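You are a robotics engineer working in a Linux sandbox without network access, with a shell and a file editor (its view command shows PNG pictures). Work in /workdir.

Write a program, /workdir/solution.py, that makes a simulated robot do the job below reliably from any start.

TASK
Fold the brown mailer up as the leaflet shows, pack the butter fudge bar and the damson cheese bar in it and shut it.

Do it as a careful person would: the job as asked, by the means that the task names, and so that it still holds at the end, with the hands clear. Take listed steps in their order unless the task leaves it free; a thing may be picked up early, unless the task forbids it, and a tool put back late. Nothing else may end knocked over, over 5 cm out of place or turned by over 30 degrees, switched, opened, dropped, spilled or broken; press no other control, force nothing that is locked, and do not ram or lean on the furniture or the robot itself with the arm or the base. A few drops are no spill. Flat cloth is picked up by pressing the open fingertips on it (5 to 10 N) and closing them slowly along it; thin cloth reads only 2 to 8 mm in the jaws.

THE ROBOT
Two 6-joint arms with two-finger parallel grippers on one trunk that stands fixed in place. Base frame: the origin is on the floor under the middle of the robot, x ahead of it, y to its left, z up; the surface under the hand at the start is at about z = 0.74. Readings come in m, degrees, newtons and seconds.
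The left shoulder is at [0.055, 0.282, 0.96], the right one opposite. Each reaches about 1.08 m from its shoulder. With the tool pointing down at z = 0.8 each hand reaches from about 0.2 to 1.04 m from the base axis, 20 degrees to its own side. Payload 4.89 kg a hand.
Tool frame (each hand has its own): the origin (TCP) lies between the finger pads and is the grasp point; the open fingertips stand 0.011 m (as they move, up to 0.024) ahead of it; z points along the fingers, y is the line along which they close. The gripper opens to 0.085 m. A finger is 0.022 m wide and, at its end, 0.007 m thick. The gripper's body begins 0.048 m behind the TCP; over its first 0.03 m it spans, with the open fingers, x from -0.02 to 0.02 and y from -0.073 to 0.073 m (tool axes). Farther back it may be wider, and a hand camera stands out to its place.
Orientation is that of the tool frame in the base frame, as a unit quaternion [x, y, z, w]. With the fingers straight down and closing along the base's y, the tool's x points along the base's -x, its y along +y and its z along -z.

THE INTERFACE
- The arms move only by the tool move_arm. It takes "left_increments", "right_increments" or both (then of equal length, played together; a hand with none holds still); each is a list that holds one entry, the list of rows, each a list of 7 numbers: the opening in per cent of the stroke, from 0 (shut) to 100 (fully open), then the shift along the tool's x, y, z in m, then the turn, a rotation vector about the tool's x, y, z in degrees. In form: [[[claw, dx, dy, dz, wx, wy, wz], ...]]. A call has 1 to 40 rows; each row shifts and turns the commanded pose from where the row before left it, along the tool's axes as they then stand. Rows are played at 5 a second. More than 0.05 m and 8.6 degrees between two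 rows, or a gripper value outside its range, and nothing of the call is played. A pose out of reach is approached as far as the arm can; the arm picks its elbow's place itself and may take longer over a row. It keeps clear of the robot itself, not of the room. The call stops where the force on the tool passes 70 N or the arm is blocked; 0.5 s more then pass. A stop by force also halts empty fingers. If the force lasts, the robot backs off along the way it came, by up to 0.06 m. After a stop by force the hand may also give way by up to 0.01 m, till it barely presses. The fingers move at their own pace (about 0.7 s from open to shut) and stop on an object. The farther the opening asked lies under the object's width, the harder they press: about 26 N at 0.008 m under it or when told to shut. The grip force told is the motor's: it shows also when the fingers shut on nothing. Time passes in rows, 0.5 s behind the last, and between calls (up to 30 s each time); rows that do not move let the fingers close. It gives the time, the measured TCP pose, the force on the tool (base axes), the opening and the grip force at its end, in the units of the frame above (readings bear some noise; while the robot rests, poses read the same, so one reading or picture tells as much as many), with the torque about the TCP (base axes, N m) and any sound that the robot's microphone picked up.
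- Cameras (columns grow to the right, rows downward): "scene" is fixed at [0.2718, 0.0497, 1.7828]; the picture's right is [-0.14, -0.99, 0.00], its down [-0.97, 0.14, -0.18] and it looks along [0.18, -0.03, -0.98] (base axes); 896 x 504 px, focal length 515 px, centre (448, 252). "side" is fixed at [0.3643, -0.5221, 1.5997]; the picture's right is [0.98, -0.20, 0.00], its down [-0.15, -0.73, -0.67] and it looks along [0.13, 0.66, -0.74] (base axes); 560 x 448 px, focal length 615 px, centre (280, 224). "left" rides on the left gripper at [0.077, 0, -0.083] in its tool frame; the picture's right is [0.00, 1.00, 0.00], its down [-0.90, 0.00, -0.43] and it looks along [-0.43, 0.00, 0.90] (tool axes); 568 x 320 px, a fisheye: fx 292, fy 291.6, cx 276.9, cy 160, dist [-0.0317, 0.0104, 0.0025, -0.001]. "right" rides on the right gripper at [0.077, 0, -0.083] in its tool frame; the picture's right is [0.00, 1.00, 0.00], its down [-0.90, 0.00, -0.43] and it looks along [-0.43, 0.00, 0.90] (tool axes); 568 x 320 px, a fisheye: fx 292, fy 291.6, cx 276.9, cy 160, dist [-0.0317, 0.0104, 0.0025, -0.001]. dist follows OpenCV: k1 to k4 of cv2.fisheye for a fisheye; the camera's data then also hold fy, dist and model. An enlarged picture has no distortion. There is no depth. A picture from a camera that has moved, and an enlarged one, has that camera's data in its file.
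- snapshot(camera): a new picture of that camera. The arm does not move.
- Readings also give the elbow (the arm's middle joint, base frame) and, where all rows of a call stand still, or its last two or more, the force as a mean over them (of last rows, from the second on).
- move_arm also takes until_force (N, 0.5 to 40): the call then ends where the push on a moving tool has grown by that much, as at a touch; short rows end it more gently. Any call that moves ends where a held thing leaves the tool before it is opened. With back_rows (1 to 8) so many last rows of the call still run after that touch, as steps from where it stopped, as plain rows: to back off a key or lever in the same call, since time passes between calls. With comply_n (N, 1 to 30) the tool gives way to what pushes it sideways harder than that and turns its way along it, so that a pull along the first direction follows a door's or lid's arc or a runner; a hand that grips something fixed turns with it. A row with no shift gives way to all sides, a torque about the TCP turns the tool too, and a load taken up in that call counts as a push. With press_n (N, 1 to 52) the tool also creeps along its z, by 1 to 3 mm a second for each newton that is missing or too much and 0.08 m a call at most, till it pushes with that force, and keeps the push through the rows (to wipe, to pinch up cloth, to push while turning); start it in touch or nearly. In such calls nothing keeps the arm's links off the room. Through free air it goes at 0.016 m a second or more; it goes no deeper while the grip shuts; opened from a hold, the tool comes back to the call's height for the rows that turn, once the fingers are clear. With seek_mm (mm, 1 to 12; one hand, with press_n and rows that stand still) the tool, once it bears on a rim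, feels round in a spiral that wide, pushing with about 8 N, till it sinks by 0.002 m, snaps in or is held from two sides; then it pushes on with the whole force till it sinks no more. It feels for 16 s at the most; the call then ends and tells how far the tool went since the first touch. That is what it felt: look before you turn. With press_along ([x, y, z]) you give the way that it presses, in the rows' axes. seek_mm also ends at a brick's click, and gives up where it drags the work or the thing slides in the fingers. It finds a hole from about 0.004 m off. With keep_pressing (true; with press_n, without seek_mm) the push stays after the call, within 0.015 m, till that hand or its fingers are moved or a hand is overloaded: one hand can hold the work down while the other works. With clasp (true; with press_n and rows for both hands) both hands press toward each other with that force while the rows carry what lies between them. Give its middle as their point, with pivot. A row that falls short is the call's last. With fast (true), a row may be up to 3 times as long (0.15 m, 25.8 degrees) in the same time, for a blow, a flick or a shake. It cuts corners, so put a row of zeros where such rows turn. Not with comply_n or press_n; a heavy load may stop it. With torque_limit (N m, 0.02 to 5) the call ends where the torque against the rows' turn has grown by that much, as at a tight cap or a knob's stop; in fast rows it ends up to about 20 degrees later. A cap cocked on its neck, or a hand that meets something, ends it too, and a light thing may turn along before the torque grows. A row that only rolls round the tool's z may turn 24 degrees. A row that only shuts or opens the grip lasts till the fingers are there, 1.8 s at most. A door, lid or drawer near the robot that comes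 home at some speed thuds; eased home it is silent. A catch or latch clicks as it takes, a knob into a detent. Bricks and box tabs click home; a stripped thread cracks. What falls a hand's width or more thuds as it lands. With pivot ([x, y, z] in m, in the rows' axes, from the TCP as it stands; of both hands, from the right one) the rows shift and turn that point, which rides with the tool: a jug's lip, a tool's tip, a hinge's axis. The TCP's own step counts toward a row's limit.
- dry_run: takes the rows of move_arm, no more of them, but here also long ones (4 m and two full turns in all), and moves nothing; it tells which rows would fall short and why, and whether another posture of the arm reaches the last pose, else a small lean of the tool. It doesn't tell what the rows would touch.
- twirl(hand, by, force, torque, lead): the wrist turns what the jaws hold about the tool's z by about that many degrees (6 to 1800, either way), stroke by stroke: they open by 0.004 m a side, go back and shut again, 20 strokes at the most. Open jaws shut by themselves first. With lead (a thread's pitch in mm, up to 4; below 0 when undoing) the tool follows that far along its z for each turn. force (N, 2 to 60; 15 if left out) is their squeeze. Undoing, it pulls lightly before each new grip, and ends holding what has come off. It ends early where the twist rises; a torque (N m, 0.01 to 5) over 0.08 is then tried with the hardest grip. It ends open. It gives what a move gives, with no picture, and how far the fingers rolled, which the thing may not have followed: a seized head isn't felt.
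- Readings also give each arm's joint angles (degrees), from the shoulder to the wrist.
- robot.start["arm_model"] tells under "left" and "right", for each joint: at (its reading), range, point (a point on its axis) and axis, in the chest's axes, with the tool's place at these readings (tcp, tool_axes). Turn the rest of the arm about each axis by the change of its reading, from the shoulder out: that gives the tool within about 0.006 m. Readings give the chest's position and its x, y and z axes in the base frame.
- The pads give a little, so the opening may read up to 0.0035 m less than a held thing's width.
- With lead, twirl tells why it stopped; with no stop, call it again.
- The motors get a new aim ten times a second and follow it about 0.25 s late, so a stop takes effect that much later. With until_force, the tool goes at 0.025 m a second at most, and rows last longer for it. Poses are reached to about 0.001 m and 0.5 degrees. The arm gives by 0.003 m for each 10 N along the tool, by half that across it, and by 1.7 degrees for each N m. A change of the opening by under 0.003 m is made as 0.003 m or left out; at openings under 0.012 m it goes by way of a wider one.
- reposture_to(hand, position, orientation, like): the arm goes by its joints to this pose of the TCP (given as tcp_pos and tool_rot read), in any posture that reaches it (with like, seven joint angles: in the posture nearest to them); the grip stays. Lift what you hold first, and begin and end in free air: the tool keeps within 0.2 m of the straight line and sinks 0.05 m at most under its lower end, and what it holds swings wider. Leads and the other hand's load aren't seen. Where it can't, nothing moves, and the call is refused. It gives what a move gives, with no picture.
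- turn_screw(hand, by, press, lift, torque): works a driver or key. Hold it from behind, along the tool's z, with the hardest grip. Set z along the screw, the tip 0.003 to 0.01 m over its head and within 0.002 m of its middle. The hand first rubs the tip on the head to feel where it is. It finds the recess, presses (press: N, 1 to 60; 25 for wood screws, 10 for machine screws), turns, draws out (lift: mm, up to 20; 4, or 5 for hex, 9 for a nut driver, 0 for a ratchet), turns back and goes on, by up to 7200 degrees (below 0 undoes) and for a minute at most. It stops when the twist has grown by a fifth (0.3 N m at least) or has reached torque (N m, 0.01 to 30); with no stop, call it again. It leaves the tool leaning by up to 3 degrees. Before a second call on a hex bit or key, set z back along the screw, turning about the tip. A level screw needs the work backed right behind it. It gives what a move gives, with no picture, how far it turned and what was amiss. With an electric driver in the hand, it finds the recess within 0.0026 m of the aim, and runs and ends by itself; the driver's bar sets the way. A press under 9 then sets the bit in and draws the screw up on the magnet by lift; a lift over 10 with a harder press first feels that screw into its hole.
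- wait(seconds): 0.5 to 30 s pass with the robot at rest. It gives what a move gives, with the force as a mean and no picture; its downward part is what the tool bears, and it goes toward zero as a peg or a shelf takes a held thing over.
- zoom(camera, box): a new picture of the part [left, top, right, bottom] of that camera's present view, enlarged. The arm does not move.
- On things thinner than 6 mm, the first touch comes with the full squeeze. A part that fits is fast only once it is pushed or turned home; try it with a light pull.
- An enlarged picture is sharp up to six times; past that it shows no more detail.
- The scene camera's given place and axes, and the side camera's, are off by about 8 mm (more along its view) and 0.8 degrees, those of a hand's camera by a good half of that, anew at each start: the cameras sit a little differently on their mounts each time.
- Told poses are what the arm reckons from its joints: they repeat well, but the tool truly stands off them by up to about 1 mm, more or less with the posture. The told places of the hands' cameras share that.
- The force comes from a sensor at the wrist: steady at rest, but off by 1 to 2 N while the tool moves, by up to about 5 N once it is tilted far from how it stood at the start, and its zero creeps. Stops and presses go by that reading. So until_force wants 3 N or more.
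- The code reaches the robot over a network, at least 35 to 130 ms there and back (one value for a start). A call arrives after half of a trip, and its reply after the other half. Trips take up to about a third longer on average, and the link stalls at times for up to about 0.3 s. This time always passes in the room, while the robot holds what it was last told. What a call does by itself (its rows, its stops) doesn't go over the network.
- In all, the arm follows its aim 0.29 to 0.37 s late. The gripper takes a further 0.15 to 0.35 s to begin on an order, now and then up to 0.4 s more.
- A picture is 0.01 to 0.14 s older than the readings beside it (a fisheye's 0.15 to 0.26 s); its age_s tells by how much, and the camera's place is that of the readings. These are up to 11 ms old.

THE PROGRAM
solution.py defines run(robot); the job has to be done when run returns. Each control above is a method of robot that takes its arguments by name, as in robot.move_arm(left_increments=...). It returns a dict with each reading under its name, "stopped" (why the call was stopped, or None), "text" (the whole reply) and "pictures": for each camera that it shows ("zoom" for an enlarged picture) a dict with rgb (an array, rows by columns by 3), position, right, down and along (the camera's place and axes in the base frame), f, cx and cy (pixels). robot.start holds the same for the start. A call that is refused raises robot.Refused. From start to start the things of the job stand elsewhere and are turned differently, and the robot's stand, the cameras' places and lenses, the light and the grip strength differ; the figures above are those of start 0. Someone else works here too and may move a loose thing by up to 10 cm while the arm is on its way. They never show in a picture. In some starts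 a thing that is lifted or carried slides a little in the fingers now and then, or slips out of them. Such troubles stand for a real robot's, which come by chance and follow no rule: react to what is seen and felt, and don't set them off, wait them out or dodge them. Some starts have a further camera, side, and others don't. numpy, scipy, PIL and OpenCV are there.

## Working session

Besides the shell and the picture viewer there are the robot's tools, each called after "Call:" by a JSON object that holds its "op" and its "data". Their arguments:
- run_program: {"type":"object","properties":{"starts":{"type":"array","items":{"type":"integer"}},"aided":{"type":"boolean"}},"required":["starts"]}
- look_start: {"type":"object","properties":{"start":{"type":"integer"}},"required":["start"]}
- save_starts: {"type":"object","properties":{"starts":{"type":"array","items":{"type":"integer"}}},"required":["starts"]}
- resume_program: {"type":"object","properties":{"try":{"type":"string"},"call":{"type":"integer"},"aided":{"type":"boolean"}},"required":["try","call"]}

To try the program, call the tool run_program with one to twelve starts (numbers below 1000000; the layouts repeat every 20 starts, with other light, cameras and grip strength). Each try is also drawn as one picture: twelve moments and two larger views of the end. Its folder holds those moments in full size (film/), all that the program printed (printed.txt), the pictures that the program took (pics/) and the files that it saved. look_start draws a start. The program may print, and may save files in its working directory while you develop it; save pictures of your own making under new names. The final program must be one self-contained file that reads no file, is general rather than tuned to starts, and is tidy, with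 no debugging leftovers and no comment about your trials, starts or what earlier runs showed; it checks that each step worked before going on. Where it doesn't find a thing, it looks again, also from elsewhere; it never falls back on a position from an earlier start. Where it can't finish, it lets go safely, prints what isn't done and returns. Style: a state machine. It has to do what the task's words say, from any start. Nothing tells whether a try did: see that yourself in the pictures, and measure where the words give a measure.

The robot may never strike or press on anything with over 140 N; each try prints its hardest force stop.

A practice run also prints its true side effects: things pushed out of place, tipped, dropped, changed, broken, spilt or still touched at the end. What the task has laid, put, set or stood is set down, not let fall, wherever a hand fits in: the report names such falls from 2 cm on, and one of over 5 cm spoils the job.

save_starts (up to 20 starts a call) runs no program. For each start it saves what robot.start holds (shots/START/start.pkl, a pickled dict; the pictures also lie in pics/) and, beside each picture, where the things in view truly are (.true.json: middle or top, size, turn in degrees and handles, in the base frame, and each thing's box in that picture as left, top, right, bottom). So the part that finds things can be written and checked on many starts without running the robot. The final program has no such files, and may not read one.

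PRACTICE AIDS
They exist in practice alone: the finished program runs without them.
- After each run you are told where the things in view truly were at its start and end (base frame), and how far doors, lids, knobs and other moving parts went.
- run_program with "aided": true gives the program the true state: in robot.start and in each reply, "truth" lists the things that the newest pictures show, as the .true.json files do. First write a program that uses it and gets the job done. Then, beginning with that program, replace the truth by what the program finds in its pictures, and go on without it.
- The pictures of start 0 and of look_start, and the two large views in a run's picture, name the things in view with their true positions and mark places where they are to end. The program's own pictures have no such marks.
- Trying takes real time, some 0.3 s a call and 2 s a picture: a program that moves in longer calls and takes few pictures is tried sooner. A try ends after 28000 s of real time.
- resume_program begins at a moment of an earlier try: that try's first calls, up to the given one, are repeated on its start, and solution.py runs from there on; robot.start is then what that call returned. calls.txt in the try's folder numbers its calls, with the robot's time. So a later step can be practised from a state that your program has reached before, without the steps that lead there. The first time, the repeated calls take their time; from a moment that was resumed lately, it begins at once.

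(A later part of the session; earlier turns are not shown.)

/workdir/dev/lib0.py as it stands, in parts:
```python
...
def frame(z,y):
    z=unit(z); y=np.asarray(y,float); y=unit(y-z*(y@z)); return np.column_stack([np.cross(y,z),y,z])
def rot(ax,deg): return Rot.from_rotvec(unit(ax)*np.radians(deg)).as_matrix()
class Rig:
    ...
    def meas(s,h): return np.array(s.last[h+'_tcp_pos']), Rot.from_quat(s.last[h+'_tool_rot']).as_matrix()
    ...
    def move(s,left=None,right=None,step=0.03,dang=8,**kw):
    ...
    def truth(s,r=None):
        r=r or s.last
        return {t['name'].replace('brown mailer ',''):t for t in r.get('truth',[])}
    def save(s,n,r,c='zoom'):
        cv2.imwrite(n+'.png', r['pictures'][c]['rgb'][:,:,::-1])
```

Call:
{"op": "run_program", "data": {"starts": [3], "aided": true}}

```text
start 3: the program ran to its end; ended at 21 s after 19 calls; force stops 0; side effects: none; picture: runs/003_start3/film.png
truly, at the start (base frame, m): brown mailer middle [0.488, 0.071, 0.741], turned -86.0 degrees; butter fudge bar middle [0.469, 0.395, 0.75], turned 154.0 degrees; brown mailer inside top [0.492, 0.071, 0.743], turned -86.0 degrees; damson cheese bar middle [0.508, -0.238, 0.75], turned 163.0 degrees; brown mailer right wall top middle [0.498, -0.093, 0.741], turned to 0.0 degrees (shut 90.0, open 0.0); brown mailer right back ear middle [0.586, -0.04, 0.741], turned to 0.0 degrees (shut 90.0, open 0.0); brown mailer left lid wing middle [0.665, 0.189, 0.741], turned to 0.0 degrees (shut 90.0, open 0.0); brown mailer right outer wall middle [0.495, -0.056, 0.741], turned to -0.0 degrees (shut 90.0, open 0.0); brown mailer right inner wall middle [0.5, -0.129, 0.741], turned to 0.0 degrees (shut 90.0, open 0.0); brown mailer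 left back ear middle [0.571, 0.192, 0.741], turned to 0.0 degrees (shut 90.0, open 0.0); brown mailer left inner wall middle [0.475, 0.271, 0.741], turned to 0.0 degrees (shut 90.0, open 0.0); brown mailer left wall top middle [0.477, 0.234, 0.741], turned to 0.0 degrees (shut 90.0, open 0.0); brown mailer right lid wing middle [0.678, -0.025, 0.741], turned to 0.0 degrees (shut 90.0, open 0.0); brown mailer left outer wall middle [0.48, 0.198, 0.741], turned to -0.0 degrees (shut 90.0, open 0.0); brown mailer right front ear middle [0.404, -0.051, 0.741], turned to -0.0 degrees (shut 90.0, open 0.0); brown mailer back wall middle [0.58, 0.077, 0.741], turned to -0.0 degrees (shut 90.0, open 0.0)
truly, at the end (base frame, m): brown mailer middle [0.488, 0.071, 0.741], turned -86.0 degrees; butter fudge bar middle [0.469, 0.395, 0.75], turned 154.0 degrees; brown mailer inside top [0.492, 0.071, 0.743], turned -86.0 degrees; damson cheese bar middle [0.508, -0.238, 0.75], turned 163.0 degrees; brown mailer right outer wall middle [0.495, -0.056, 0.741], turned to -0.0 degrees (shut 90.0, open 0.0); brown mailer right wall top middle [0.498, -0.093, 0.741], turned to -0.0 degrees (shut 90.0, open 0.0); brown mailer right back ear middle [0.586, -0.04, 0.742], turned to 0.0 degrees (shut 90.0, open 0.0); brown mailer right front ear middle [0.404, -0.051, 0.742], turned to 0.0 degrees (shut 90.0, open 0.0); brown mailer back wall middle [0.58, 0.077, 0.741], turned to -0.0 degrees (shut 90.0, open 0.0); brown mailer front wall middle [0.396, 0.065, 0.741], turned to 0.0 degrees (shut 90.0, open 0.0); brown mailer right inner wall middle [0.5, -0.129, 0.741], turned to -0.0 degrees (shut 90.0, open 0.0); brown mailer left outer wall middle [0.48, 0.198, 0.741], turned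 to -0.0 degrees (shut 90.0, open 0.0); brown mailer right lid wing middle [0.678, -0.025, 0.741], turned to 0.0 degrees (shut 90.0, open 0.0); brown mailer lid middle [0.671, 0.082, 0.741], turned to 0.0 degrees (shut 90.0, open 0.0); brown mailer left back ear middle [0.571, 0.192, 0.741], turned to -0.0 degrees (shut 90.0, open 0.0); brown mailer left front ear middle [0.389, 0.181, 0.741], turned to -0.0 degrees (shut 90.0, open 0.0)
truly, parts that move: brown mailer right wall top turns from 90 (shut) to 0 (open) degrees: 0 at the start, 0 to 0 on the way, -0 at the end; brown mailer right back ear turns from 90 (shut) to 0 (open) degrees: 0 at the start, 0 to 0 on the way, 0 at the end; brown mailer left lid wing turns from 90 (shut) to 0 (open) degrees: 0 at the start, 0 to 0 on the way, 0 at the end; brown mailer right outer wall turns from 90 (shut) to 0 (open) degrees: -0 at the start, -0 to -0 on the way, -0 at the end; brown mailer right inner wall turns from 90 (shut) to 0 (open) degrees: 0 at the start, 0 to 0 on the way, -0 at the end; brown mailer left back ear turns from 90 (shut) to 0 (open) degrees: 0 at the start, 0 to 0 on the way, -0 at the end; brown mailer left inner wall turns from 90 (shut) to 0 (open) degrees: 0 at the start, 0 to 0 on the way, 0 at the end; brown mailer left wall top turns from 90 (shut) to 0 (open) degrees: 0 at the start, 0 to 0 on the way, 0 at the end
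r along as the tool got
time: 11.8
left_tcp_pos: [0.5002, 0.45, 0.9995]
left_tool_rot: [0.0, 1.0, 0.002, -0.001]
left_contact_force: [-0.2, -0.3, 0.1]
left_ft_torque: [0.05, -0.02, -0.02]
left_opening: 0.0
left_gripper_force: 18.4
left_joint angles: [-21.5, -6.1, 0.0, 117.2, 111.1, 90.2, -21.5]
left_elbow: [0.021, 0.3971, 1.383]
right_tcp_pos: [0.4915, 0.0108, 0.7664]
right_tool_rot: [-0.001, 1.0, -0.001, -0.001]
right_contact_force: [-0.1, -0.3, 1.6]
right_ft_torque: [0.05, 0.01, 0.02]
right_opening: 0.0
right_gripper_force: 13.4
right_joint angles: [32.3, 34.9, 0.0, 105.0, 139.8, 90.0, 32.2]
right_elbow: [0.262, -0.2841, 1.309]
right joints allow a turn about the tool's z of: [140.0, -200.0]
chest position: [-0.0, -0.0, 0.96]
chest axes: [[1.0, 0.0, 0.0], [0.0, 1.0, 0.0], [0.0, 0.0, 1.0]]
stopped in row 8 (right hand): the force on the tool changed by as much as was asked; the commanded pose now lies on the row's line, as far along as the tool got
[5] t=13.1 right n=3 p=[0.4915 0.0108 0.7665] err=[0.  0.  0.1] da=0.00 F=[0.0, 0.2, 1.2] o=0.0 stop=None
[6] t=14.5 right n=3 p=[0.4915 0.0108 0.7663] err=[0.  0.  2.9] da=0.00 F=[-1.4, -1.1, 7.5] o=0.0 stop=None
[7] t=15.8 right n=3 p=[0.4915 0.0108 0.7663] err=[0.  0.  2.9] da=0.00 F=[-1.5, -1.3, 7.8] o=0.0 stop=None
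[8] t=17.1 right n=3 p=[0.4915 0.0108 0.7663] err=[0.  0.  2.9] da=0.00 F=[-1.7, -1.2, 7.4] o=0.0 stop=None
[9] t=18.5 right n=3 p=[0.4915 0.0108 0.7663] err=[0.  0.  2.9] da=0.00 F=[-1.6, -1.1, 7.6] o=0.0 stop=None
[10] t=19.8 right n=3 p=[0.4915 0.0108 0.7664] err=[0. 0. 0.] da=0.00 F=[-0.1, 0.2, 1.2] o=0.0 stop=None
[11] t=21.1 right n=3 p=[0.4919 0.0108 0.8404] err=[-0.2854 -0.3462  0.4   ] da=0.16 F=[0.1, -0.1, 0.1] o=0.0 stop=None
time: 21.1
left_tcp_pos: [0.5002, 0.4499, 0.9995]
left_tool_rot: [0.0, 1.0, 0.002, -0.001]
left_contact_force: [0.0, -0.3, 0.1]
left_ft_torque: [0.05, 0.02, -0.02]
left_opening: 0.0
left_gripper_force: 18.8
left_joint angles: [-21.5, -6.1, 0.0, 117.2, 111.1, 90.2, -21.5]
left_elbow: [0.021, 0.3971, 1.383]
right_tcp_pos: [0.4919, 0.0108, 0.8404]
right_tool_rot: [-0.001, 1.0, 0.0, 0.001]
right_contact_force: [0.1, -0.1, 0.1]
right_ft_torque: [0.02, 0.01, 0.0]
right_opening: 0.0
right_gripper_force: 18.4
right_joint angles: [32.2, 27.6, 0.0, 102.9, 130.6, 90.0, 32.2]
right_elbow: [0.2231, -0.309, 1.3371]
right joints allow a turn about the tool's z of: [140.0, -200.0]
chest position: [-0.0, -0.0, 0.96]
chest axes: [[1.0, 0.0, 0.0], [0.0, 1.0, 0.0], [0.0, 0.0, 1.0]]
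```

```bash
cd /workdir; d=$(ls -d runs/* | tail -1); echo $d; cat $d/printed.txt; ls $d/pics | grep png
```

```text
runs/003_start3
[1] t=3.3 left n=13 p=[0.5002 0.4499 0.9995] err=[ 0.2 -0.1 -0.5] da=0.26 F=[0.2, -0.2, -0.3] o=0.0 stop=None
[1] t=3.3 right n=13 p=[ 0.4995 -0.4507  1.0003] err=[-0.5 -0.7  0.3] da=0.26 F=[0.7, 0.6, 1.1] o=0.0 stop=None
time: 3.3
left_tcp_pos: [0.5002, 0.4499, 0.9995]
left_tool_rot: [0.0, 1.0, 0.002, -0.001]
left_contact_force: [0.2, -0.2, -0.3]
left_ft_torque: [0.04, 0.03, -0.02]
left_opening: 0.0
left_gripper_force: 18.8
left_joint angles: [-21.5, -6.1, 0.0, 117.2, 111.1, 90.2, -21.5]
left_elbow: [0.0209, 0.3971, 1.383]
right_tcp_pos: [0.4995, -0.4507, 1.0003]
right_tool_rot: [-0.001, 1.0, 0.002, 0.0]
right_contact_force: [0.7, 0.6, 1.1]
right_ft_torque: [-0.06, 0.1, -0.01]
right_opening: 0.0
right_gripper_force: 18.8
right_joint angles: [-21.8, -6.2, 0.0, 117.1, 110.8, 89.9, -21.8]
right_elbow: [0.0198, -0.396, 1.3819]
left joints allow a turn about the tool's z of: [150.0, -190.0]
right joints allow a turn about the tool's z of: [190.0, -150.0]
chest position: [-0.0, -0.0, 0.96]
chest axes: [[1.0, -0.0001, 0.0], [0.0001, 1.0, 0.0], [0.0, 0.0, 1.0]] [] 12
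[2] t=8.3 right n=17 p=[0.491  0.0108 0.8409] err=[-1.1854 -0.3462  0.9   ] da=0.28 F=[0.8, -0.6, 0.4] o=0.0 stop=None
[3] t=9.6 right n=3 p=[0.4912 0.0103 0.7754] err=[-0.9854 -0.8462  0.4   ] da=0.28 F=[0.4, 0.4, 0.2] o=0.0 stop=None
[4] t=11.8 right n=11 p=[0.4915 0.0108 0.7664] err=[0. 0. 0.] da=0.00 F=[-0.1, -0.3, 1.6] o=0.0 stop=stopped in row 8 (right hand): the force on the tool changed by as much as was asked; the commanded pose now lies on the row's line, as far along as the tool got
time: 11.8
left_tcp_pos: [0.5002, 0.45, 0.9995]
left_tool_rot: [0.0, 1.0, 0.002, -0.001]
left_contact_force: [-0.2, -0.3, 0.1]
left_ft_torque: [0.05, -0.02, -0.02]
left_opening: 0.0
left_gripper_force: 18.4
left_joint angles: [-21.5, -6.1, 0.0, 117.2, 111.1, 90.2, -21.5]
left_elbow: [0.021, 0.3971, 1.383]
right_tcp_pos: [0.4915, 0.0108, 0.7664]
right_tool_rot: [-0.001, 1.0, -0.001, -0.001]
right_contact_force: [-0.1, -0.3, 1.6]
right_ft_torque: [0.05, 0.01, 0.02]
right_opening: 0.0
right_gripper_force: 13.4
right_joint angles: [32.3, 34.9, 0.0, 105.0, 139.8, 90.0, 32.2]
right_elbow: [0.262, -0.2841, 1.309]
right joints allow a turn about the tool's z of: [140.0, -200.0]
chest position: [-0.0, -0.0, 0.96]
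chest axes: [[1.0, 0.0, 0.0], [0.0, 1.0, 0.0], [0.0, 0.0, 1.0]]
stopped in row 8 (right hand): the force on the tool changed by as much as was asked; the commanded pose now lies on the row's line, as far along as the tool got
[5] t=13.1 right n=3 p=[0.4915 0.0108 0.7665] err=[0.  0.  0.1] da=0.00 F=[0.0, 0.2, 1.2] o=0.0 stop=None
[6] t=14.5 right n=3 p=[0.4915 0.0108 0.7663] err=[0.  0.  2.9] da=0.00 F=[-1.4, -1.1, 7.5] o=0.0 stop=None
[7] t=15.8 right n=3 p=[0.4915 0.0108 0.7663] err=[0.  0.  2.9] da=0.00 F=[-1.5, -1.3, 7.8] o=0.0 stop=None
[8] t=17.1 right n=3 p=[0.4915 0.0108 0.7663] err=[0.  0.  2.9] da=0.00 F=[-1.7, -1.2, 7.4] o=0.0 stop=None
[9] t=18.5 right n=3 p=[0.4915 0.0108 0.7663] err=[0.  0.  2.9] da=0.00 F=[-1.6, -1.1, 7.6] o=0.0 stop=None
[10] t=19.8 right n=3 p=[0.4915 0.0108 0.7664] err=[0. 0. 0.] da=0.00 F=[-0.1, 0.2, 1.2] o=0.0 stop=None
[11] t=21.1 right n=3 p=[0.4919 0.0108 0.8404] err=[-0.2854 -0.3462  0.4   ] da=0.16 F=[0.1, -0.1, 0.1] o=0.0 stop=None
time: 21.1
left_tcp_pos: [0.5002, 0.4499, 0.9995]
left_tool_rot: [0.0, 1.0, 0.002, -0.001]
left_contact_force: [0.0, -0.3, 0.1]
left_ft_torque: [0.05, 0.02, -0.02]
left_opening: 0.0
left_gripper_force: 18.8
left_joint angles: [-21.5, -6.1, 0.0, 117.2, 111.1, 90.2, -21.5]
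left_elbow: [0.021, 0.3971, 1.383]
right_tcp_pos: [0.4919, 0.0108, 0.8404]
right_tool_rot: [-0.001, 1.0, 0.0, 0.001]
right_contact_force: [0.1, -0.1, 0.1]
right_ft_torque: [0.02, 0.01, 0.0]
right_opening: 0.0
right_gripper_force: 18.4
right_joint angles: [32.2, 27.6, 0.0, 102.9, 130.6, 90.0, 32.2]
right_elbow: [0.2231, -0.309, 1.3371]
right joints allow a turn about the tool's z of: [140.0, -200.0]
chest position: [-0.0, -0.0, 0.96]
chest axes: [[1.0, 0.0, 0.0], [0.0, 1.0, 0.0], [0.0, 0.0, 1.0]]
000_left.png
000_right.png
000_scene.png
000_side.png
002_zoom.png
003_zoom.png
004_zoom.png
005_zoom.png
006_zoom.png
007_zoom.png
008_zoom.png
022_zoom.png
```

```bash
cd /workdir; cat > dev/rect.py <<'E'
import cv2,numpy as np,json
d='/workdir/runs/003_start3/pics/'
c=np.array([0.488,0.071,0.743]);a=np.radians(-86.3)
U=np.array([np.cos(a),np.sin(a),0]);V=np.array([-np.sin(a),np.cos(a),0])
S=3
uu,vv=np.meshgrid(np.arange(-260*S,260*S)/S,np.arange(320*S,-150*S,-1)/S)
W=c+uu[...,None]*U/1000+vv[...,None]*V/1000
out=np.zeros(uu.shape+(3,));wt=np.zeros(uu.shape)
for k in range(2,9):
    im=cv2.imread(d+f'{k:03d}_zoom.png');P=json.load(open(d+f'{k:03d}_zoom.json'))
    D=W-np.array(P['position']);z=D@P['along']
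    x=(P['cx']+P['f']*(D@P['right'])/z).astype('f');y=(P['cy']+P['f']*(D@P['down'])/z).astype('f')
    m=(x>2)&(y>2)&(x<im.shape[1]-3)&(y<im.shape[0]-3)
    out+=cv2.remap(im,x,y,cv2.INTER_LINEAR)*m[...,None];wt+=m
out=(out/np.maximum(wt,1)[...,None]*1.3).clip(0,255).astype('uint8')
cv2.imwrite('/workdir/pics/rect.png',out)
E
python3 dev/rect.py
```

```text
(no output)
```

View /workdir/pics/rect.png

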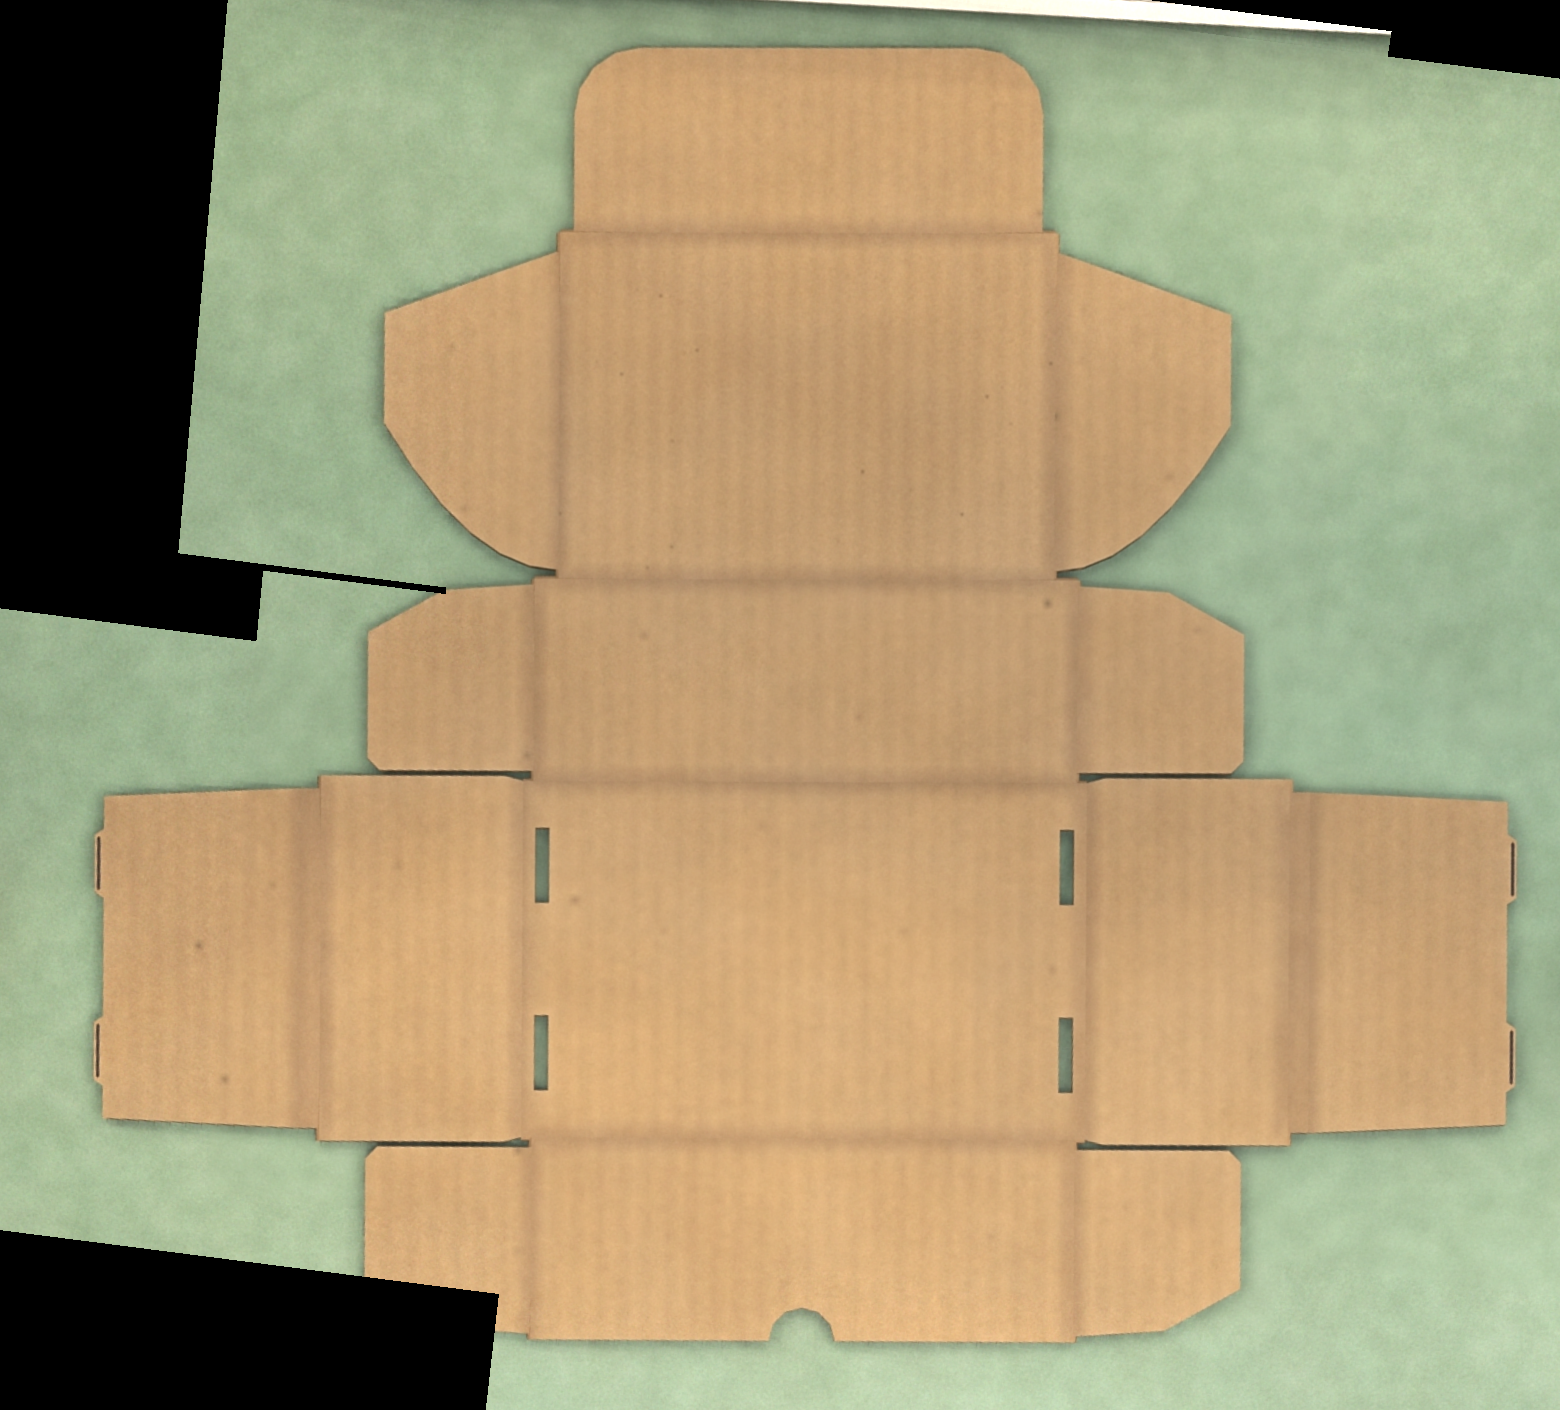

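View /workdir/runs/003_start3/film.png

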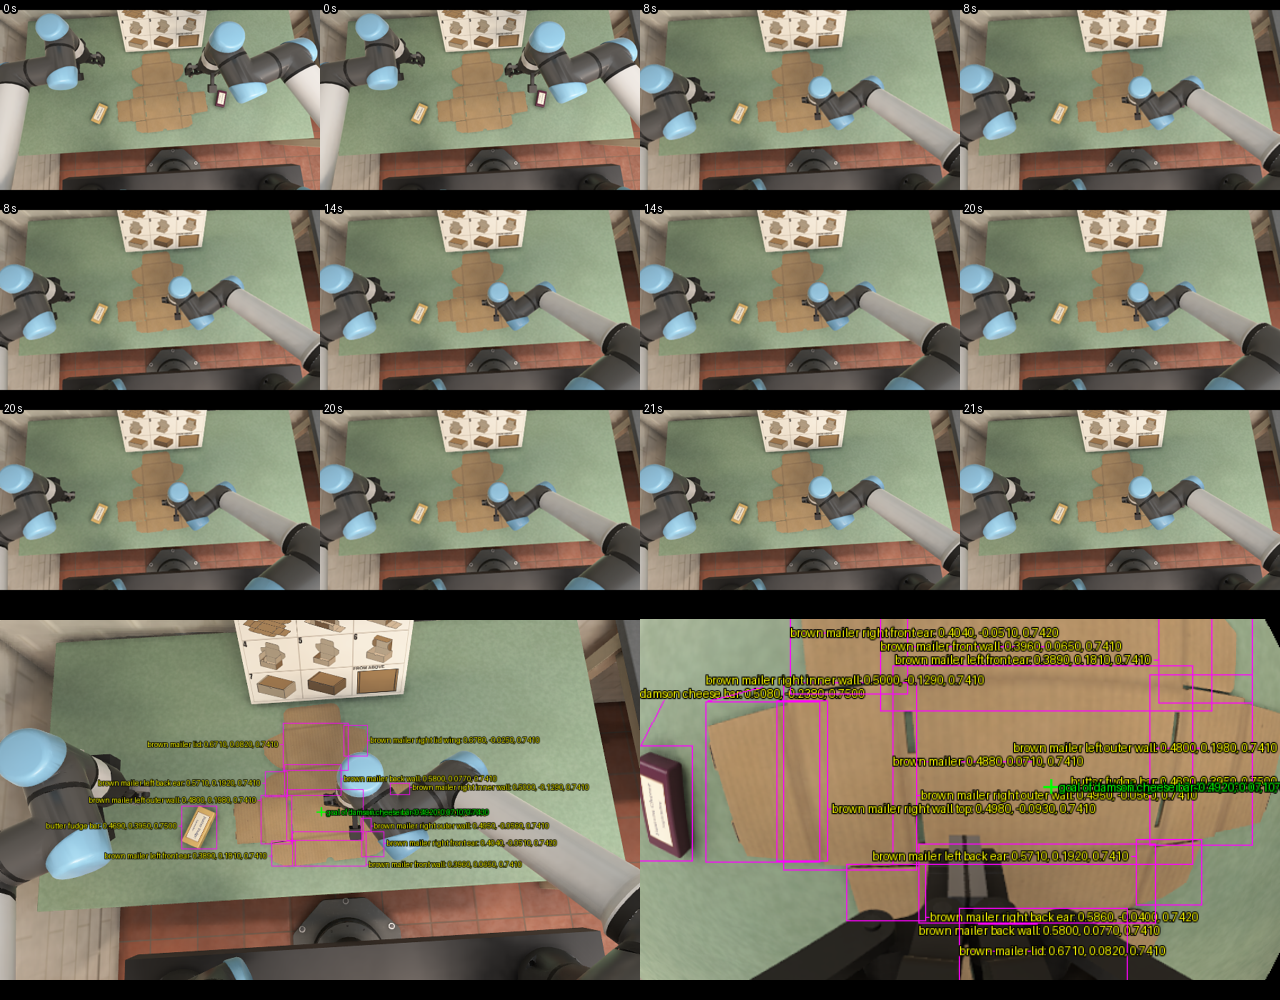

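```bash
cd /workdir/dev; cat > t2.py <<'E'
def run(robot):
    g=Rig(robot)
    D=frame([0,0,-1],[0,1,0])
    r=g.move(left=[(np.array([0.5,0.55,1.0]),D,100)])
    P=robot.start['pictures']['scene']
    def shot(n,p):
        d=p-P['position']; x=P['cx']+P['f']*(d@P['right'])/(d@P['along']); y=P['cy']+P['f']*(d@P['down'])/(d@P['along'])
        r=robot.zoom(camera='scene',box=[int(x-150),int(y-100),int(x+150),int(y+100)])
        g.save(n,r)
        json.dump({'P':{k:np.asarray(v).tolist() for k,v in r['pictures']['zoom'].items() if k!='rgb'},'p':g.meas('right')[0].tolist(),'R':g.meas('right')[1].tolist()},open(n+'.json','w'))
    p=np.array([0.42,0.12,1.0])
    R1=rot([1,0,0],90)@D
    g.move(right=[(p,R1,0)]); print(g.last['text']); shot('xz',p-R1[:,2]*0.08)
    R2=R1@rot([0,0,1],90)
    g.move(right=[(p,R2,0)]); print(g.last['text']); shot('yz0',p-R1[:,2]*0.08)
    g.move(right=[(p,R2,50)]*4); shot('yz50',p-R1[:,2]*0.08)
    g.move(right=[(p,R2,100)]*4); shot('yz100',p-R1[:,2]*0.08)
    robot.snapshot(camera='scene')
E
cat lib0.py t2.py > ../solution.py
```

```text
(no output)
```

Call:
{"op": "run_program", "data": {"starts": [3]}}

```text
start 3: the program ran to its end; ended at 14 s after 10 calls; force stops 0; side effects: none; picture: runs/004_start3/film.png
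truly, at the start (base frame, m): brown mailer middle [0.488, 0.071, 0.741], turned -86.0 degrees; butter fudge bar middle [0.469, 0.395, 0.75], turned 154.0 degrees; brown mailer inside top [0.492, 0.071, 0.743], turned -86.0 degrees; damson cheese bar middle [0.508, -0.238, 0.75], turned 163.0 degrees; brown mailer right wall top middle [0.498, -0.093, 0.741], turned to 0.0 degrees (shut 90.0, open 0.0); brown mailer right back ear middle [0.586, -0.04, 0.741], turned to 0.0 degrees (shut 90.0, open 0.0); brown mailer left lid wing middle [0.665, 0.189, 0.741], turned to 0.0 degrees (shut 90.0, open 0.0); brown mailer right outer wall middle [0.495, -0.056, 0.741], turned to -0.0 degrees (shut 90.0, open 0.0); brown mailer right inner wall middle [0.5, -0.129, 0.741], turned to 0.0 degrees (shut 90.0, open 0.0); brown mailer left back ear middle [0.571, 0.192, 0.741], turned to 0.0 degrees (shut 90.0, open 0.0); brown mailer left inner wall middle [0.475, 0.271, 0.741], turned to 0.0 degrees (shut 90.0, open 0.0); brown mailer left wall top middle [0.477, 0.234, 0.741], turned to 0.0 degrees (shut 90.0, open 0.0); brown mailer right lid wing middle [0.678, -0.025, 0.741], turned to 0.0 degrees (shut 90.0, open 0.0); brown mailer left outer wall middle [0.48, 0.198, 0.741], turned to -0.0 degrees (shut 90.0, open 0.0); brown mailer right front ear middle [0.404, -0.051, 0.741], turned to -0.0 degrees (shut 90.0, open 0.0); brown mailer back wall middle [0.58, 0.077, 0.741], turned to -0.0 degrees (shut 90.0, open 0.0)
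truly, at the end (base frame, m): brown mailer middle [0.488, 0.071, 0.741], turned -86.0 degrees; butter fudge bar middle [0.469, 0.395, 0.75], turned 154.0 degrees; brown mailer inside top [0.492, 0.071, 0.743], turned -86.0 degrees; damson cheese bar middle [0.508, -0.238, 0.75], turned 163.0 degrees; brown mailer front wall middle [0.396, 0.065, 0.741], turned to 0.0 degrees (shut 90.0, open 0.0); brown mailer left front ear middle [0.389, 0.181, 0.741], turned to -0.0 degrees (shut 90.0, open 0.0); brown mailer left outer wall middle [0.48, 0.198, 0.741], turned to -0.0 degrees (shut 90.0, open 0.0); brown mailer left wall top middle [0.477, 0.234, 0.741], turned to 0.0 degrees (shut 90.0, open 0.0); brown mailer left inner wall middle [0.475, 0.271, 0.741], turned to 0.0 degrees (shut 90.0, open 0.0); brown mailer back wall middle [0.58, 0.077, 0.741], turned to -0.0 degrees (shut 90.0, open 0.0); brown mailer left back ear middle [0.571, 0.192, 0.741], turned to 0.0 degrees (shut 90.0, open 0.0); brown mailer right front ear middle [0.404, -0.051, 0.741], turned to -0.0 degrees (shut 90.0, open 0.0); brown mailer right outer wall middle [0.495, -0.056, 0.741], turned to -0.0 degrees (shut 90.0, open 0.0); brown mailer right wall top middle [0.498, -0.093, 0.741], turned to 0.0 degrees (shut 90.0, open 0.0); brown mailer right back ear middle [0.586, -0.04, 0.741], turned to 0.0 degrees (shut 90.0, open 0.0); brown mailer lid middle [0.671, 0.082, 0.741], turned to -0.0 degrees (shut 90.0, open 0.0)
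truly, parts that move: brown mailer right wall top turns from 90 (shut) to 0 (open) degrees: 0 at the start, 0 to 0 on the way, 0 at the end; brown mailer right back ear turns from 90 (shut) to 0 (open) degrees: 0 at the start, 0 to 0 on the way, 0 at the end; brown mailer left lid wing turns from 90 (shut) to 0 (open) degrees: 0 at the start, 0 to 0 on the way, 0 at the end; brown mailer right outer wall turns from 90 (shut) to 0 (open) degrees: -0 at the start, -0 to -0 on the way, -0 at the end; brown mailer right inner wall turns from 90 (shut) to 0 (open) degrees: 0 at the start, 0 to 0 on the way, 0 at the end; brown mailer left back ear turns from 90 (shut) to 0 (open) degrees: 0 at the start, 0 to 0 on the way, 0 at the end; brown mailer left inner wall turns from 90 (shut) to 0 (open) degrees: 0 at the start, 0 to 0 on the way, 0 at the end; brown mailer left wall top turns from 90 (shut) to 0 (open) degrees: 0 at the start, 0 to 0 on the way, 0 at the end
[1] t=2.3 left n=8 p=[0.4999 0.5497 1.0001] err=[-0.1 -0.3  0.1] da=0.16 F=[0.3, -0.3, 0.4] o=0.0853 stop=None
[2] t=5.4 right n=12 p=[0.4193 0.1199 1.0002] err=[-0.7 -0.1  0.2] da=0.53 F=[-2.7, 1.3, 2.3] o=0.0 stop=None
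time: 5.4
left_tcp_pos: [0.5002, 0.5499, 1.0]
left_tool_rot: [0.0, 1.0, 0.0, 0.0]
left_contact_force: [0.1, 0.0, 0.2]
left_ft_torque: [-0.02, 0.01, -0.01]
left_opening: 0.0853
left_gripper_force: 0.1
left_joint angles: [-33.4, -3.6, 0.0, 114.8, 111.3, 90.0, -33.4]
left_elbow: [0.0419, 0.4001, 1.3838]
right_tcp_pos: [0.4193, 0.1199, 1.0002]
right_tool_rot: [0.0, 0.71, 0.705, 0.003]
right_contact_force: [-2.7, 1.3, 2.3]
right_ft_torque: [-0.39, 0.01, -0.31]
right_opening: 0.0
right_gripper_force: 18.5
right_joint angles: [23.0, 44.2, 0.0, 113.6, 246.7, 23.3, 88.8]
right_elbow: [0.33, -0.2978, 1.265]
right joints allow a turn about the tool's z of: [80.0, -260.0]
chest position: [-0.0, 0.0001, 0.96]
chest axes: [[1.0, 0.0001, 0.0], [-0.0001, 1.0, -0.0001], [0.0, 0.0001, 1.0]]
[3] t=8.8 right n=12 p=[0.4205 0.1198 0.9998] err=[ 0.5 -0.2 -0.2] da=1.90 F=[-2.2, 1.5, 1.9] o=0.0 stop=None
time: 8.8
left_tcp_pos: [0.5003, 0.5498, 1.0]
left_tool_rot: [0.0, 1.0, 0.0, 0.0]
left_contact_force: [0.1, -0.3, 0.3]
left_ft_torque: [0.03, 0.01, -0.01]
left_opening: 0.0853
left_gripper_force: 0.1
left_joint angles: [-33.4, -3.5, 0.0, 114.8, 111.3, 90.0, -33.4]
left_elbow: [0.0419, 0.4001, 1.3838]
right_tcp_pos: [0.4205, 0.1198, 0.9998]
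right_tool_rot: [0.504, 0.511, 0.496, -0.489]
right_contact_force: [-2.2, 1.5, 1.9]
right_ft_torque: [-0.33, -0.01, -0.29]
right_opening: 0.0
right_gripper_force: 18.2
right_joint angles: [22.9, 43.2, 0.0, 114.4, 243.2, 23.0, 175.1]
right_elbow: [0.3248, -0.2999, 1.27]
right joints allow a turn about the tool's z of: [0.0, -350.0]
chest position: [-0.0, -0.0, 0.96]
chest axes: [[1.0, 0.0, 0.0], [0.0, 1.0, 0.0], [0.0, 0.0, 1.0]]
[4] t=11.1 right n=4 p=[0.4196 0.1196 0.9995] err=[-0.4 -0.4 -0.5] da=1.85 F=[-2.4, 1.5, 2.1] o=0.0425 stop=None
[5] t=13.3 right n=4 p=[0.4196 0.1196 0.9995] err=[-0.4 -0.4 -0.5] da=1.85 F=[-2.3, 1.3, 2.0] o=0.0853 stop=None
```

```bash
cd /workdir; cat > dev/rect2.py <<'E'
import cv2,numpy as np,json,glob
d=sorted(glob.glob('/workdir/runs/*'))[-1]+'/'
outs=[]
for n,ax in (('xz',0),('yz0',1),('yz50',1),('yz100',1)):
    J=json.load(open(d+n+'.json'));P=J['P'];p=np.array(J['p']);R=np.array(J['R']);im=cv2.imread(d+n+'.png')
    S=3
    uu,vv=np.meshgrid(np.arange(40*S,-240*S,-1)/S,np.arange(120*S,-110*S,-1)/S)
    W=p+uu[...,None]*R[:,2]/1000+vv[...,None]*R[:,ax]/1000
    D=W-np.array(P['position']);z=D@P['along']
    x=(P['cx']+P['f']*(D@P['right'])/z).astype('f');y=(P['cy']+P['f']*(D@P['down'])/z).astype('f')
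    o=cv2.remap(im,x,y,cv2.INTER_LINEAR); o=(255*(o/255.)**0.6).astype('uint8')
    for k in range(40,-240,-20):
        cv2.line(o,((40-k)*S,0),((40-k)*S,o.shape[0]),(0,0,255),1);cv2.putText(o,str(k),((40-k)*S+2,12),0,0.4,(255,0,0))
    for k in range(120,-110,-20):
        cv2.line(o,(0,(120-k)*S),(o.shape[1],(120-k)*S),(0,0,255),1);cv2.putText(o,str(k),(2,(120-k)*S-2),0,0.4,(255,0,0))
    outs.append(o)
cv2.imwrite('/workdir/pics/grip.png',np.vstack([np.hstack(outs[:2]),np.hstack(outs[2:])]))
E
python3 dev/rect2.py
```

```text
(no output)
```

View /workdir/pics/grip.png

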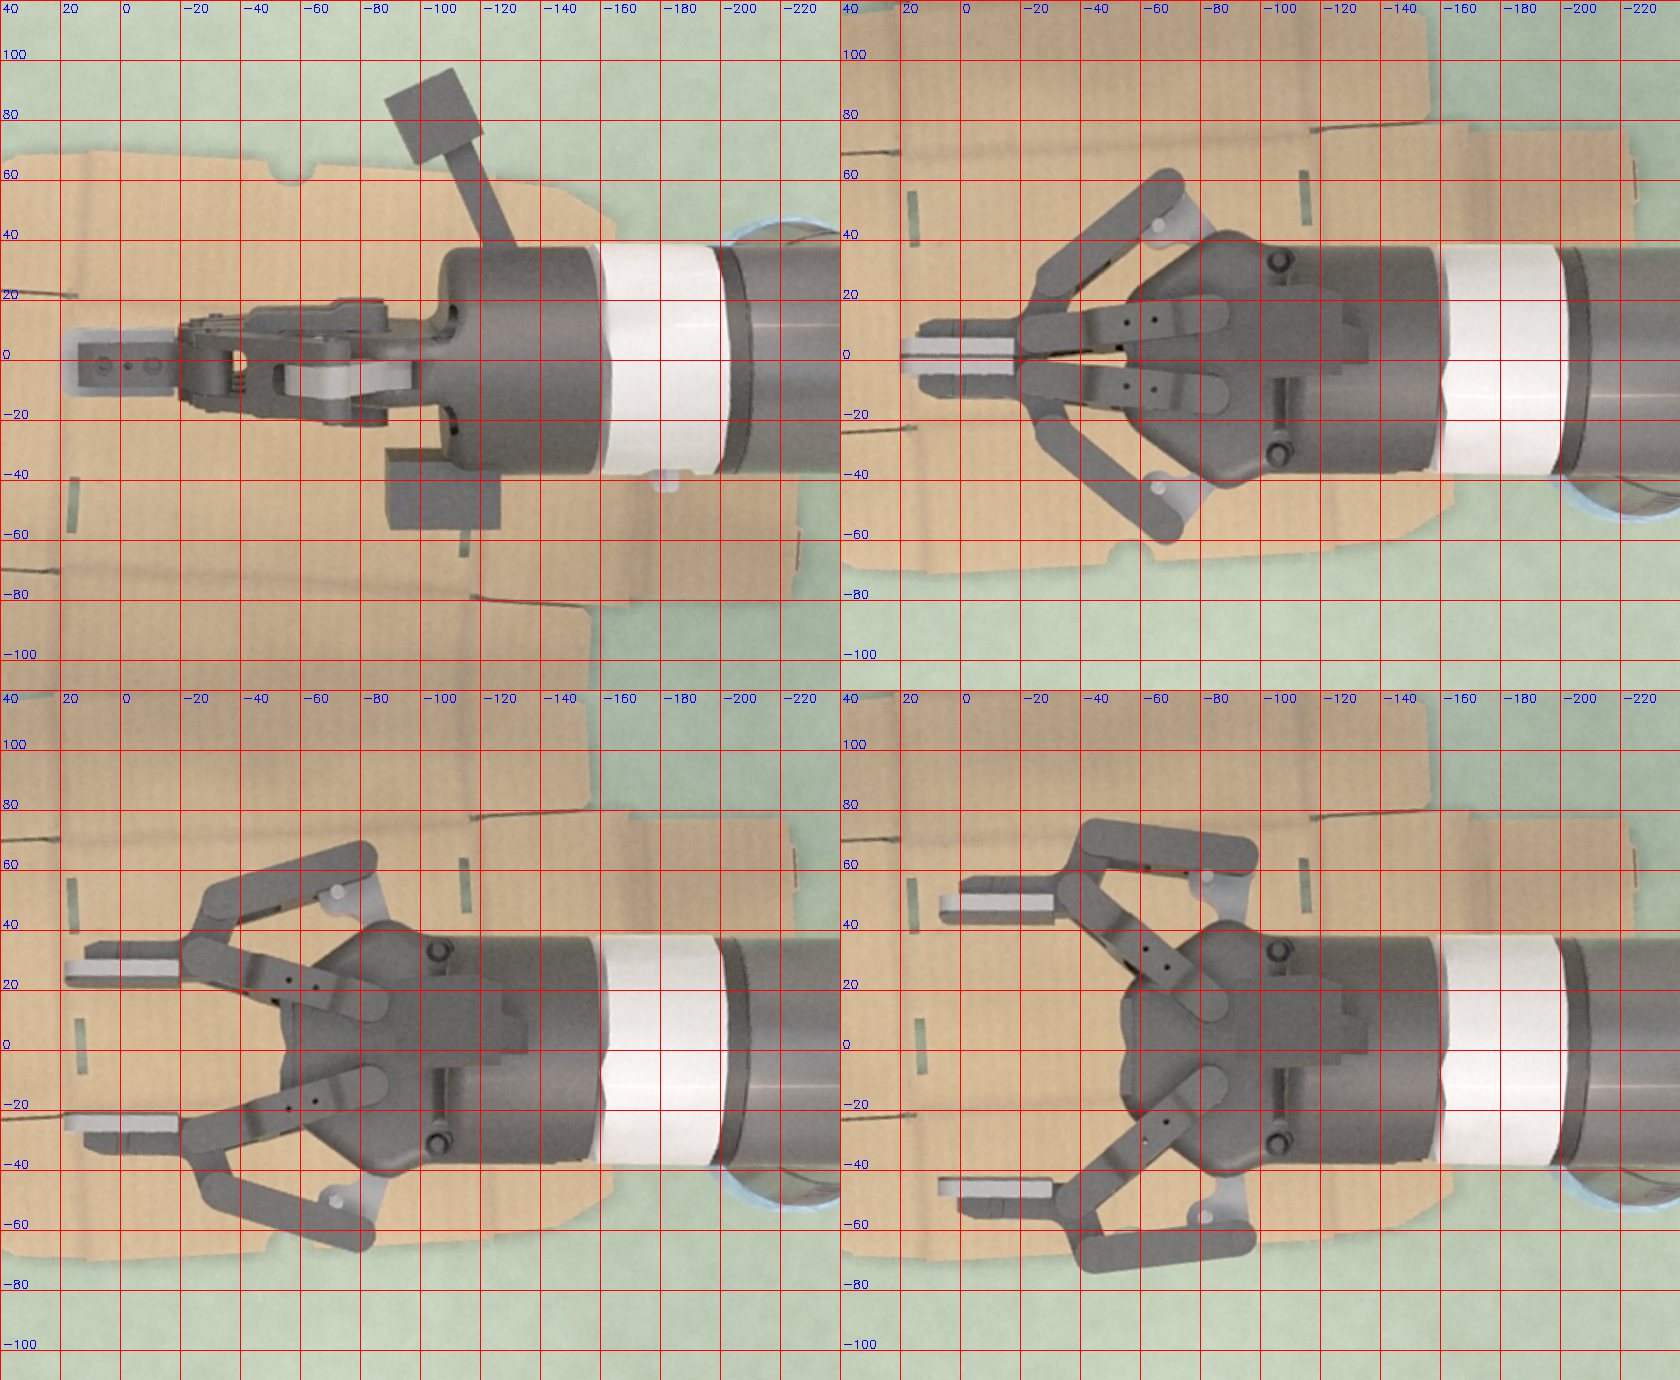

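```bash
cd /workdir/dev; cat >> lib0.py <<'E'
Z=np.array([0,0,1.]); TIP=0.0234
class Box:
    def __init__(s,c,yaw):
        a=np.radians(yaw); s.c=np.array([c[0],c[1],0.74]); s.U=np.array([np.cos(a),np.sin(a),0]); s.V=np.array([-np.sin(a),np.cos(a),0]); s.M=np.column_stack([s.U,s.V,Z])
    def __call__(s,u,v,z): return s.c+s.M@np.array([u,v,z])/1000
    def loc(s,p): return s.M.T@(p-s.c)*1000
def tip(p,R,g=0,off=(0,0,TIP)): return (p-R@np.array(off),R,g)
def look(g,B,uvz=(0,0,30),cam='scene',w=130,name=None,show=True):
    P=g.r.start['pictures'][cam]
    d=B(*uvz)-P['position']; x=P['cx']+P['f']*(d@P['right'])/(d@P['along']); y=P['cy']+P['f']*(d@P['down'])/(d@P['along'])
    H,W=P['rgb'].shape[:2]; h=w*H/W
    r=g.r.zoom(camera=cam,box=[int(max(0,x-w)),int(max(0,y-h)),int(min(W,x+w)),int(min(H,y+h))])
    if name: g.save(name,r)
    if show: angles(g,r,B)
    return r
def angles(g,r=None,B=None):
    T=g.truth(r)
    print('   ',', '.join(f"{n} {t['now']:.0f}" for n,t in sorted(T.items()) if 'now' in t), ('| base',B.loc(np.array(T['brown mailer']['centre'])).round(1).tolist(),T['brown mailer']['yaw'],T['brown mailer']['tilt']) if 'brown mailer' in T and B else '')
E
cat > t3.py <<'E'
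def run(robot):
    g=Rig(robot)
    B=Box([0.488,0.071],-86.3)
    D=frame(-Z,-B.U)
    RH=rot(B.V,30)@D
    g.move(right=[tip(B(70,30,80),RH)],left=[tip(B(-50,-150,80),D)])
    g.move(right=[tip(B(70,30,15),RH)],left=[tip(B(-50,-145,10),D)])
    g.move(right=[tip(B(70,30,0),RH)],until_force=5,step=0.002)
    g.move(right=[(g.p['right']-Z*0.003,RH,0)])
    g.move(left=[tip(B(-50,-145,-5),D)],until_force=4,step=0.002)
    z0=B.loc(g.meas('left')[0])[2]-23.4; print('z0',z0)
    g.move(left=[tip(B(-50,-145,z0+0.7),D)])
    g.move(left=[tip(B(-50,-130,z0+0.7),D)],until_force=3,step=0.001)
    e=B.loc(g.meas('left')[0])[1]; print('edge',e+11)
    hv=e+11+67
    look(g,B,(0,-90,20))
    def at(th,pre=0.6):
        t=np.radians(th)
        if th<=90: s=67*np.cos(t)+1.5*np.sin(t); z=67*np.sin(t)*0.8+0.7
        else: s=54*np.cos(t)+1.5*np.sin(t); z=1.5+54*np.sin(t)-1.5*np.cos(t)
        return tip(B(-50,hv-s-11+pre,z0+z),D)
    g.move(left=[at(0)]*2)
    g.move(left=[at(t) for t in range(0,21,2)]); look(g,B,(0,-90,20))
    g.move(left=[at(t) for t in range(20,46,3)]); look(g,B,(0,-90,20))
    for top in (60,90,120,140,160):
        g.move(left=[at(t) for t in range(45,top+1,5)]); robot.wait(seconds=1); g.move(left=[at(top)]*3); look(g,B,(0,-90,20))
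        g.move(left=[at(t) for t in range(top,44,-5)]); look(g,B,(0,-90,20),name=f'a{top}')
    robot.wait(seconds=20); look(g,B,(0,-90,20))
    robot.wait(seconds=30); look(g,B,(0,-90,20),cam='side')
E
cat lib0.py t3.py > ../solution.py
```

```text
(no output)
```

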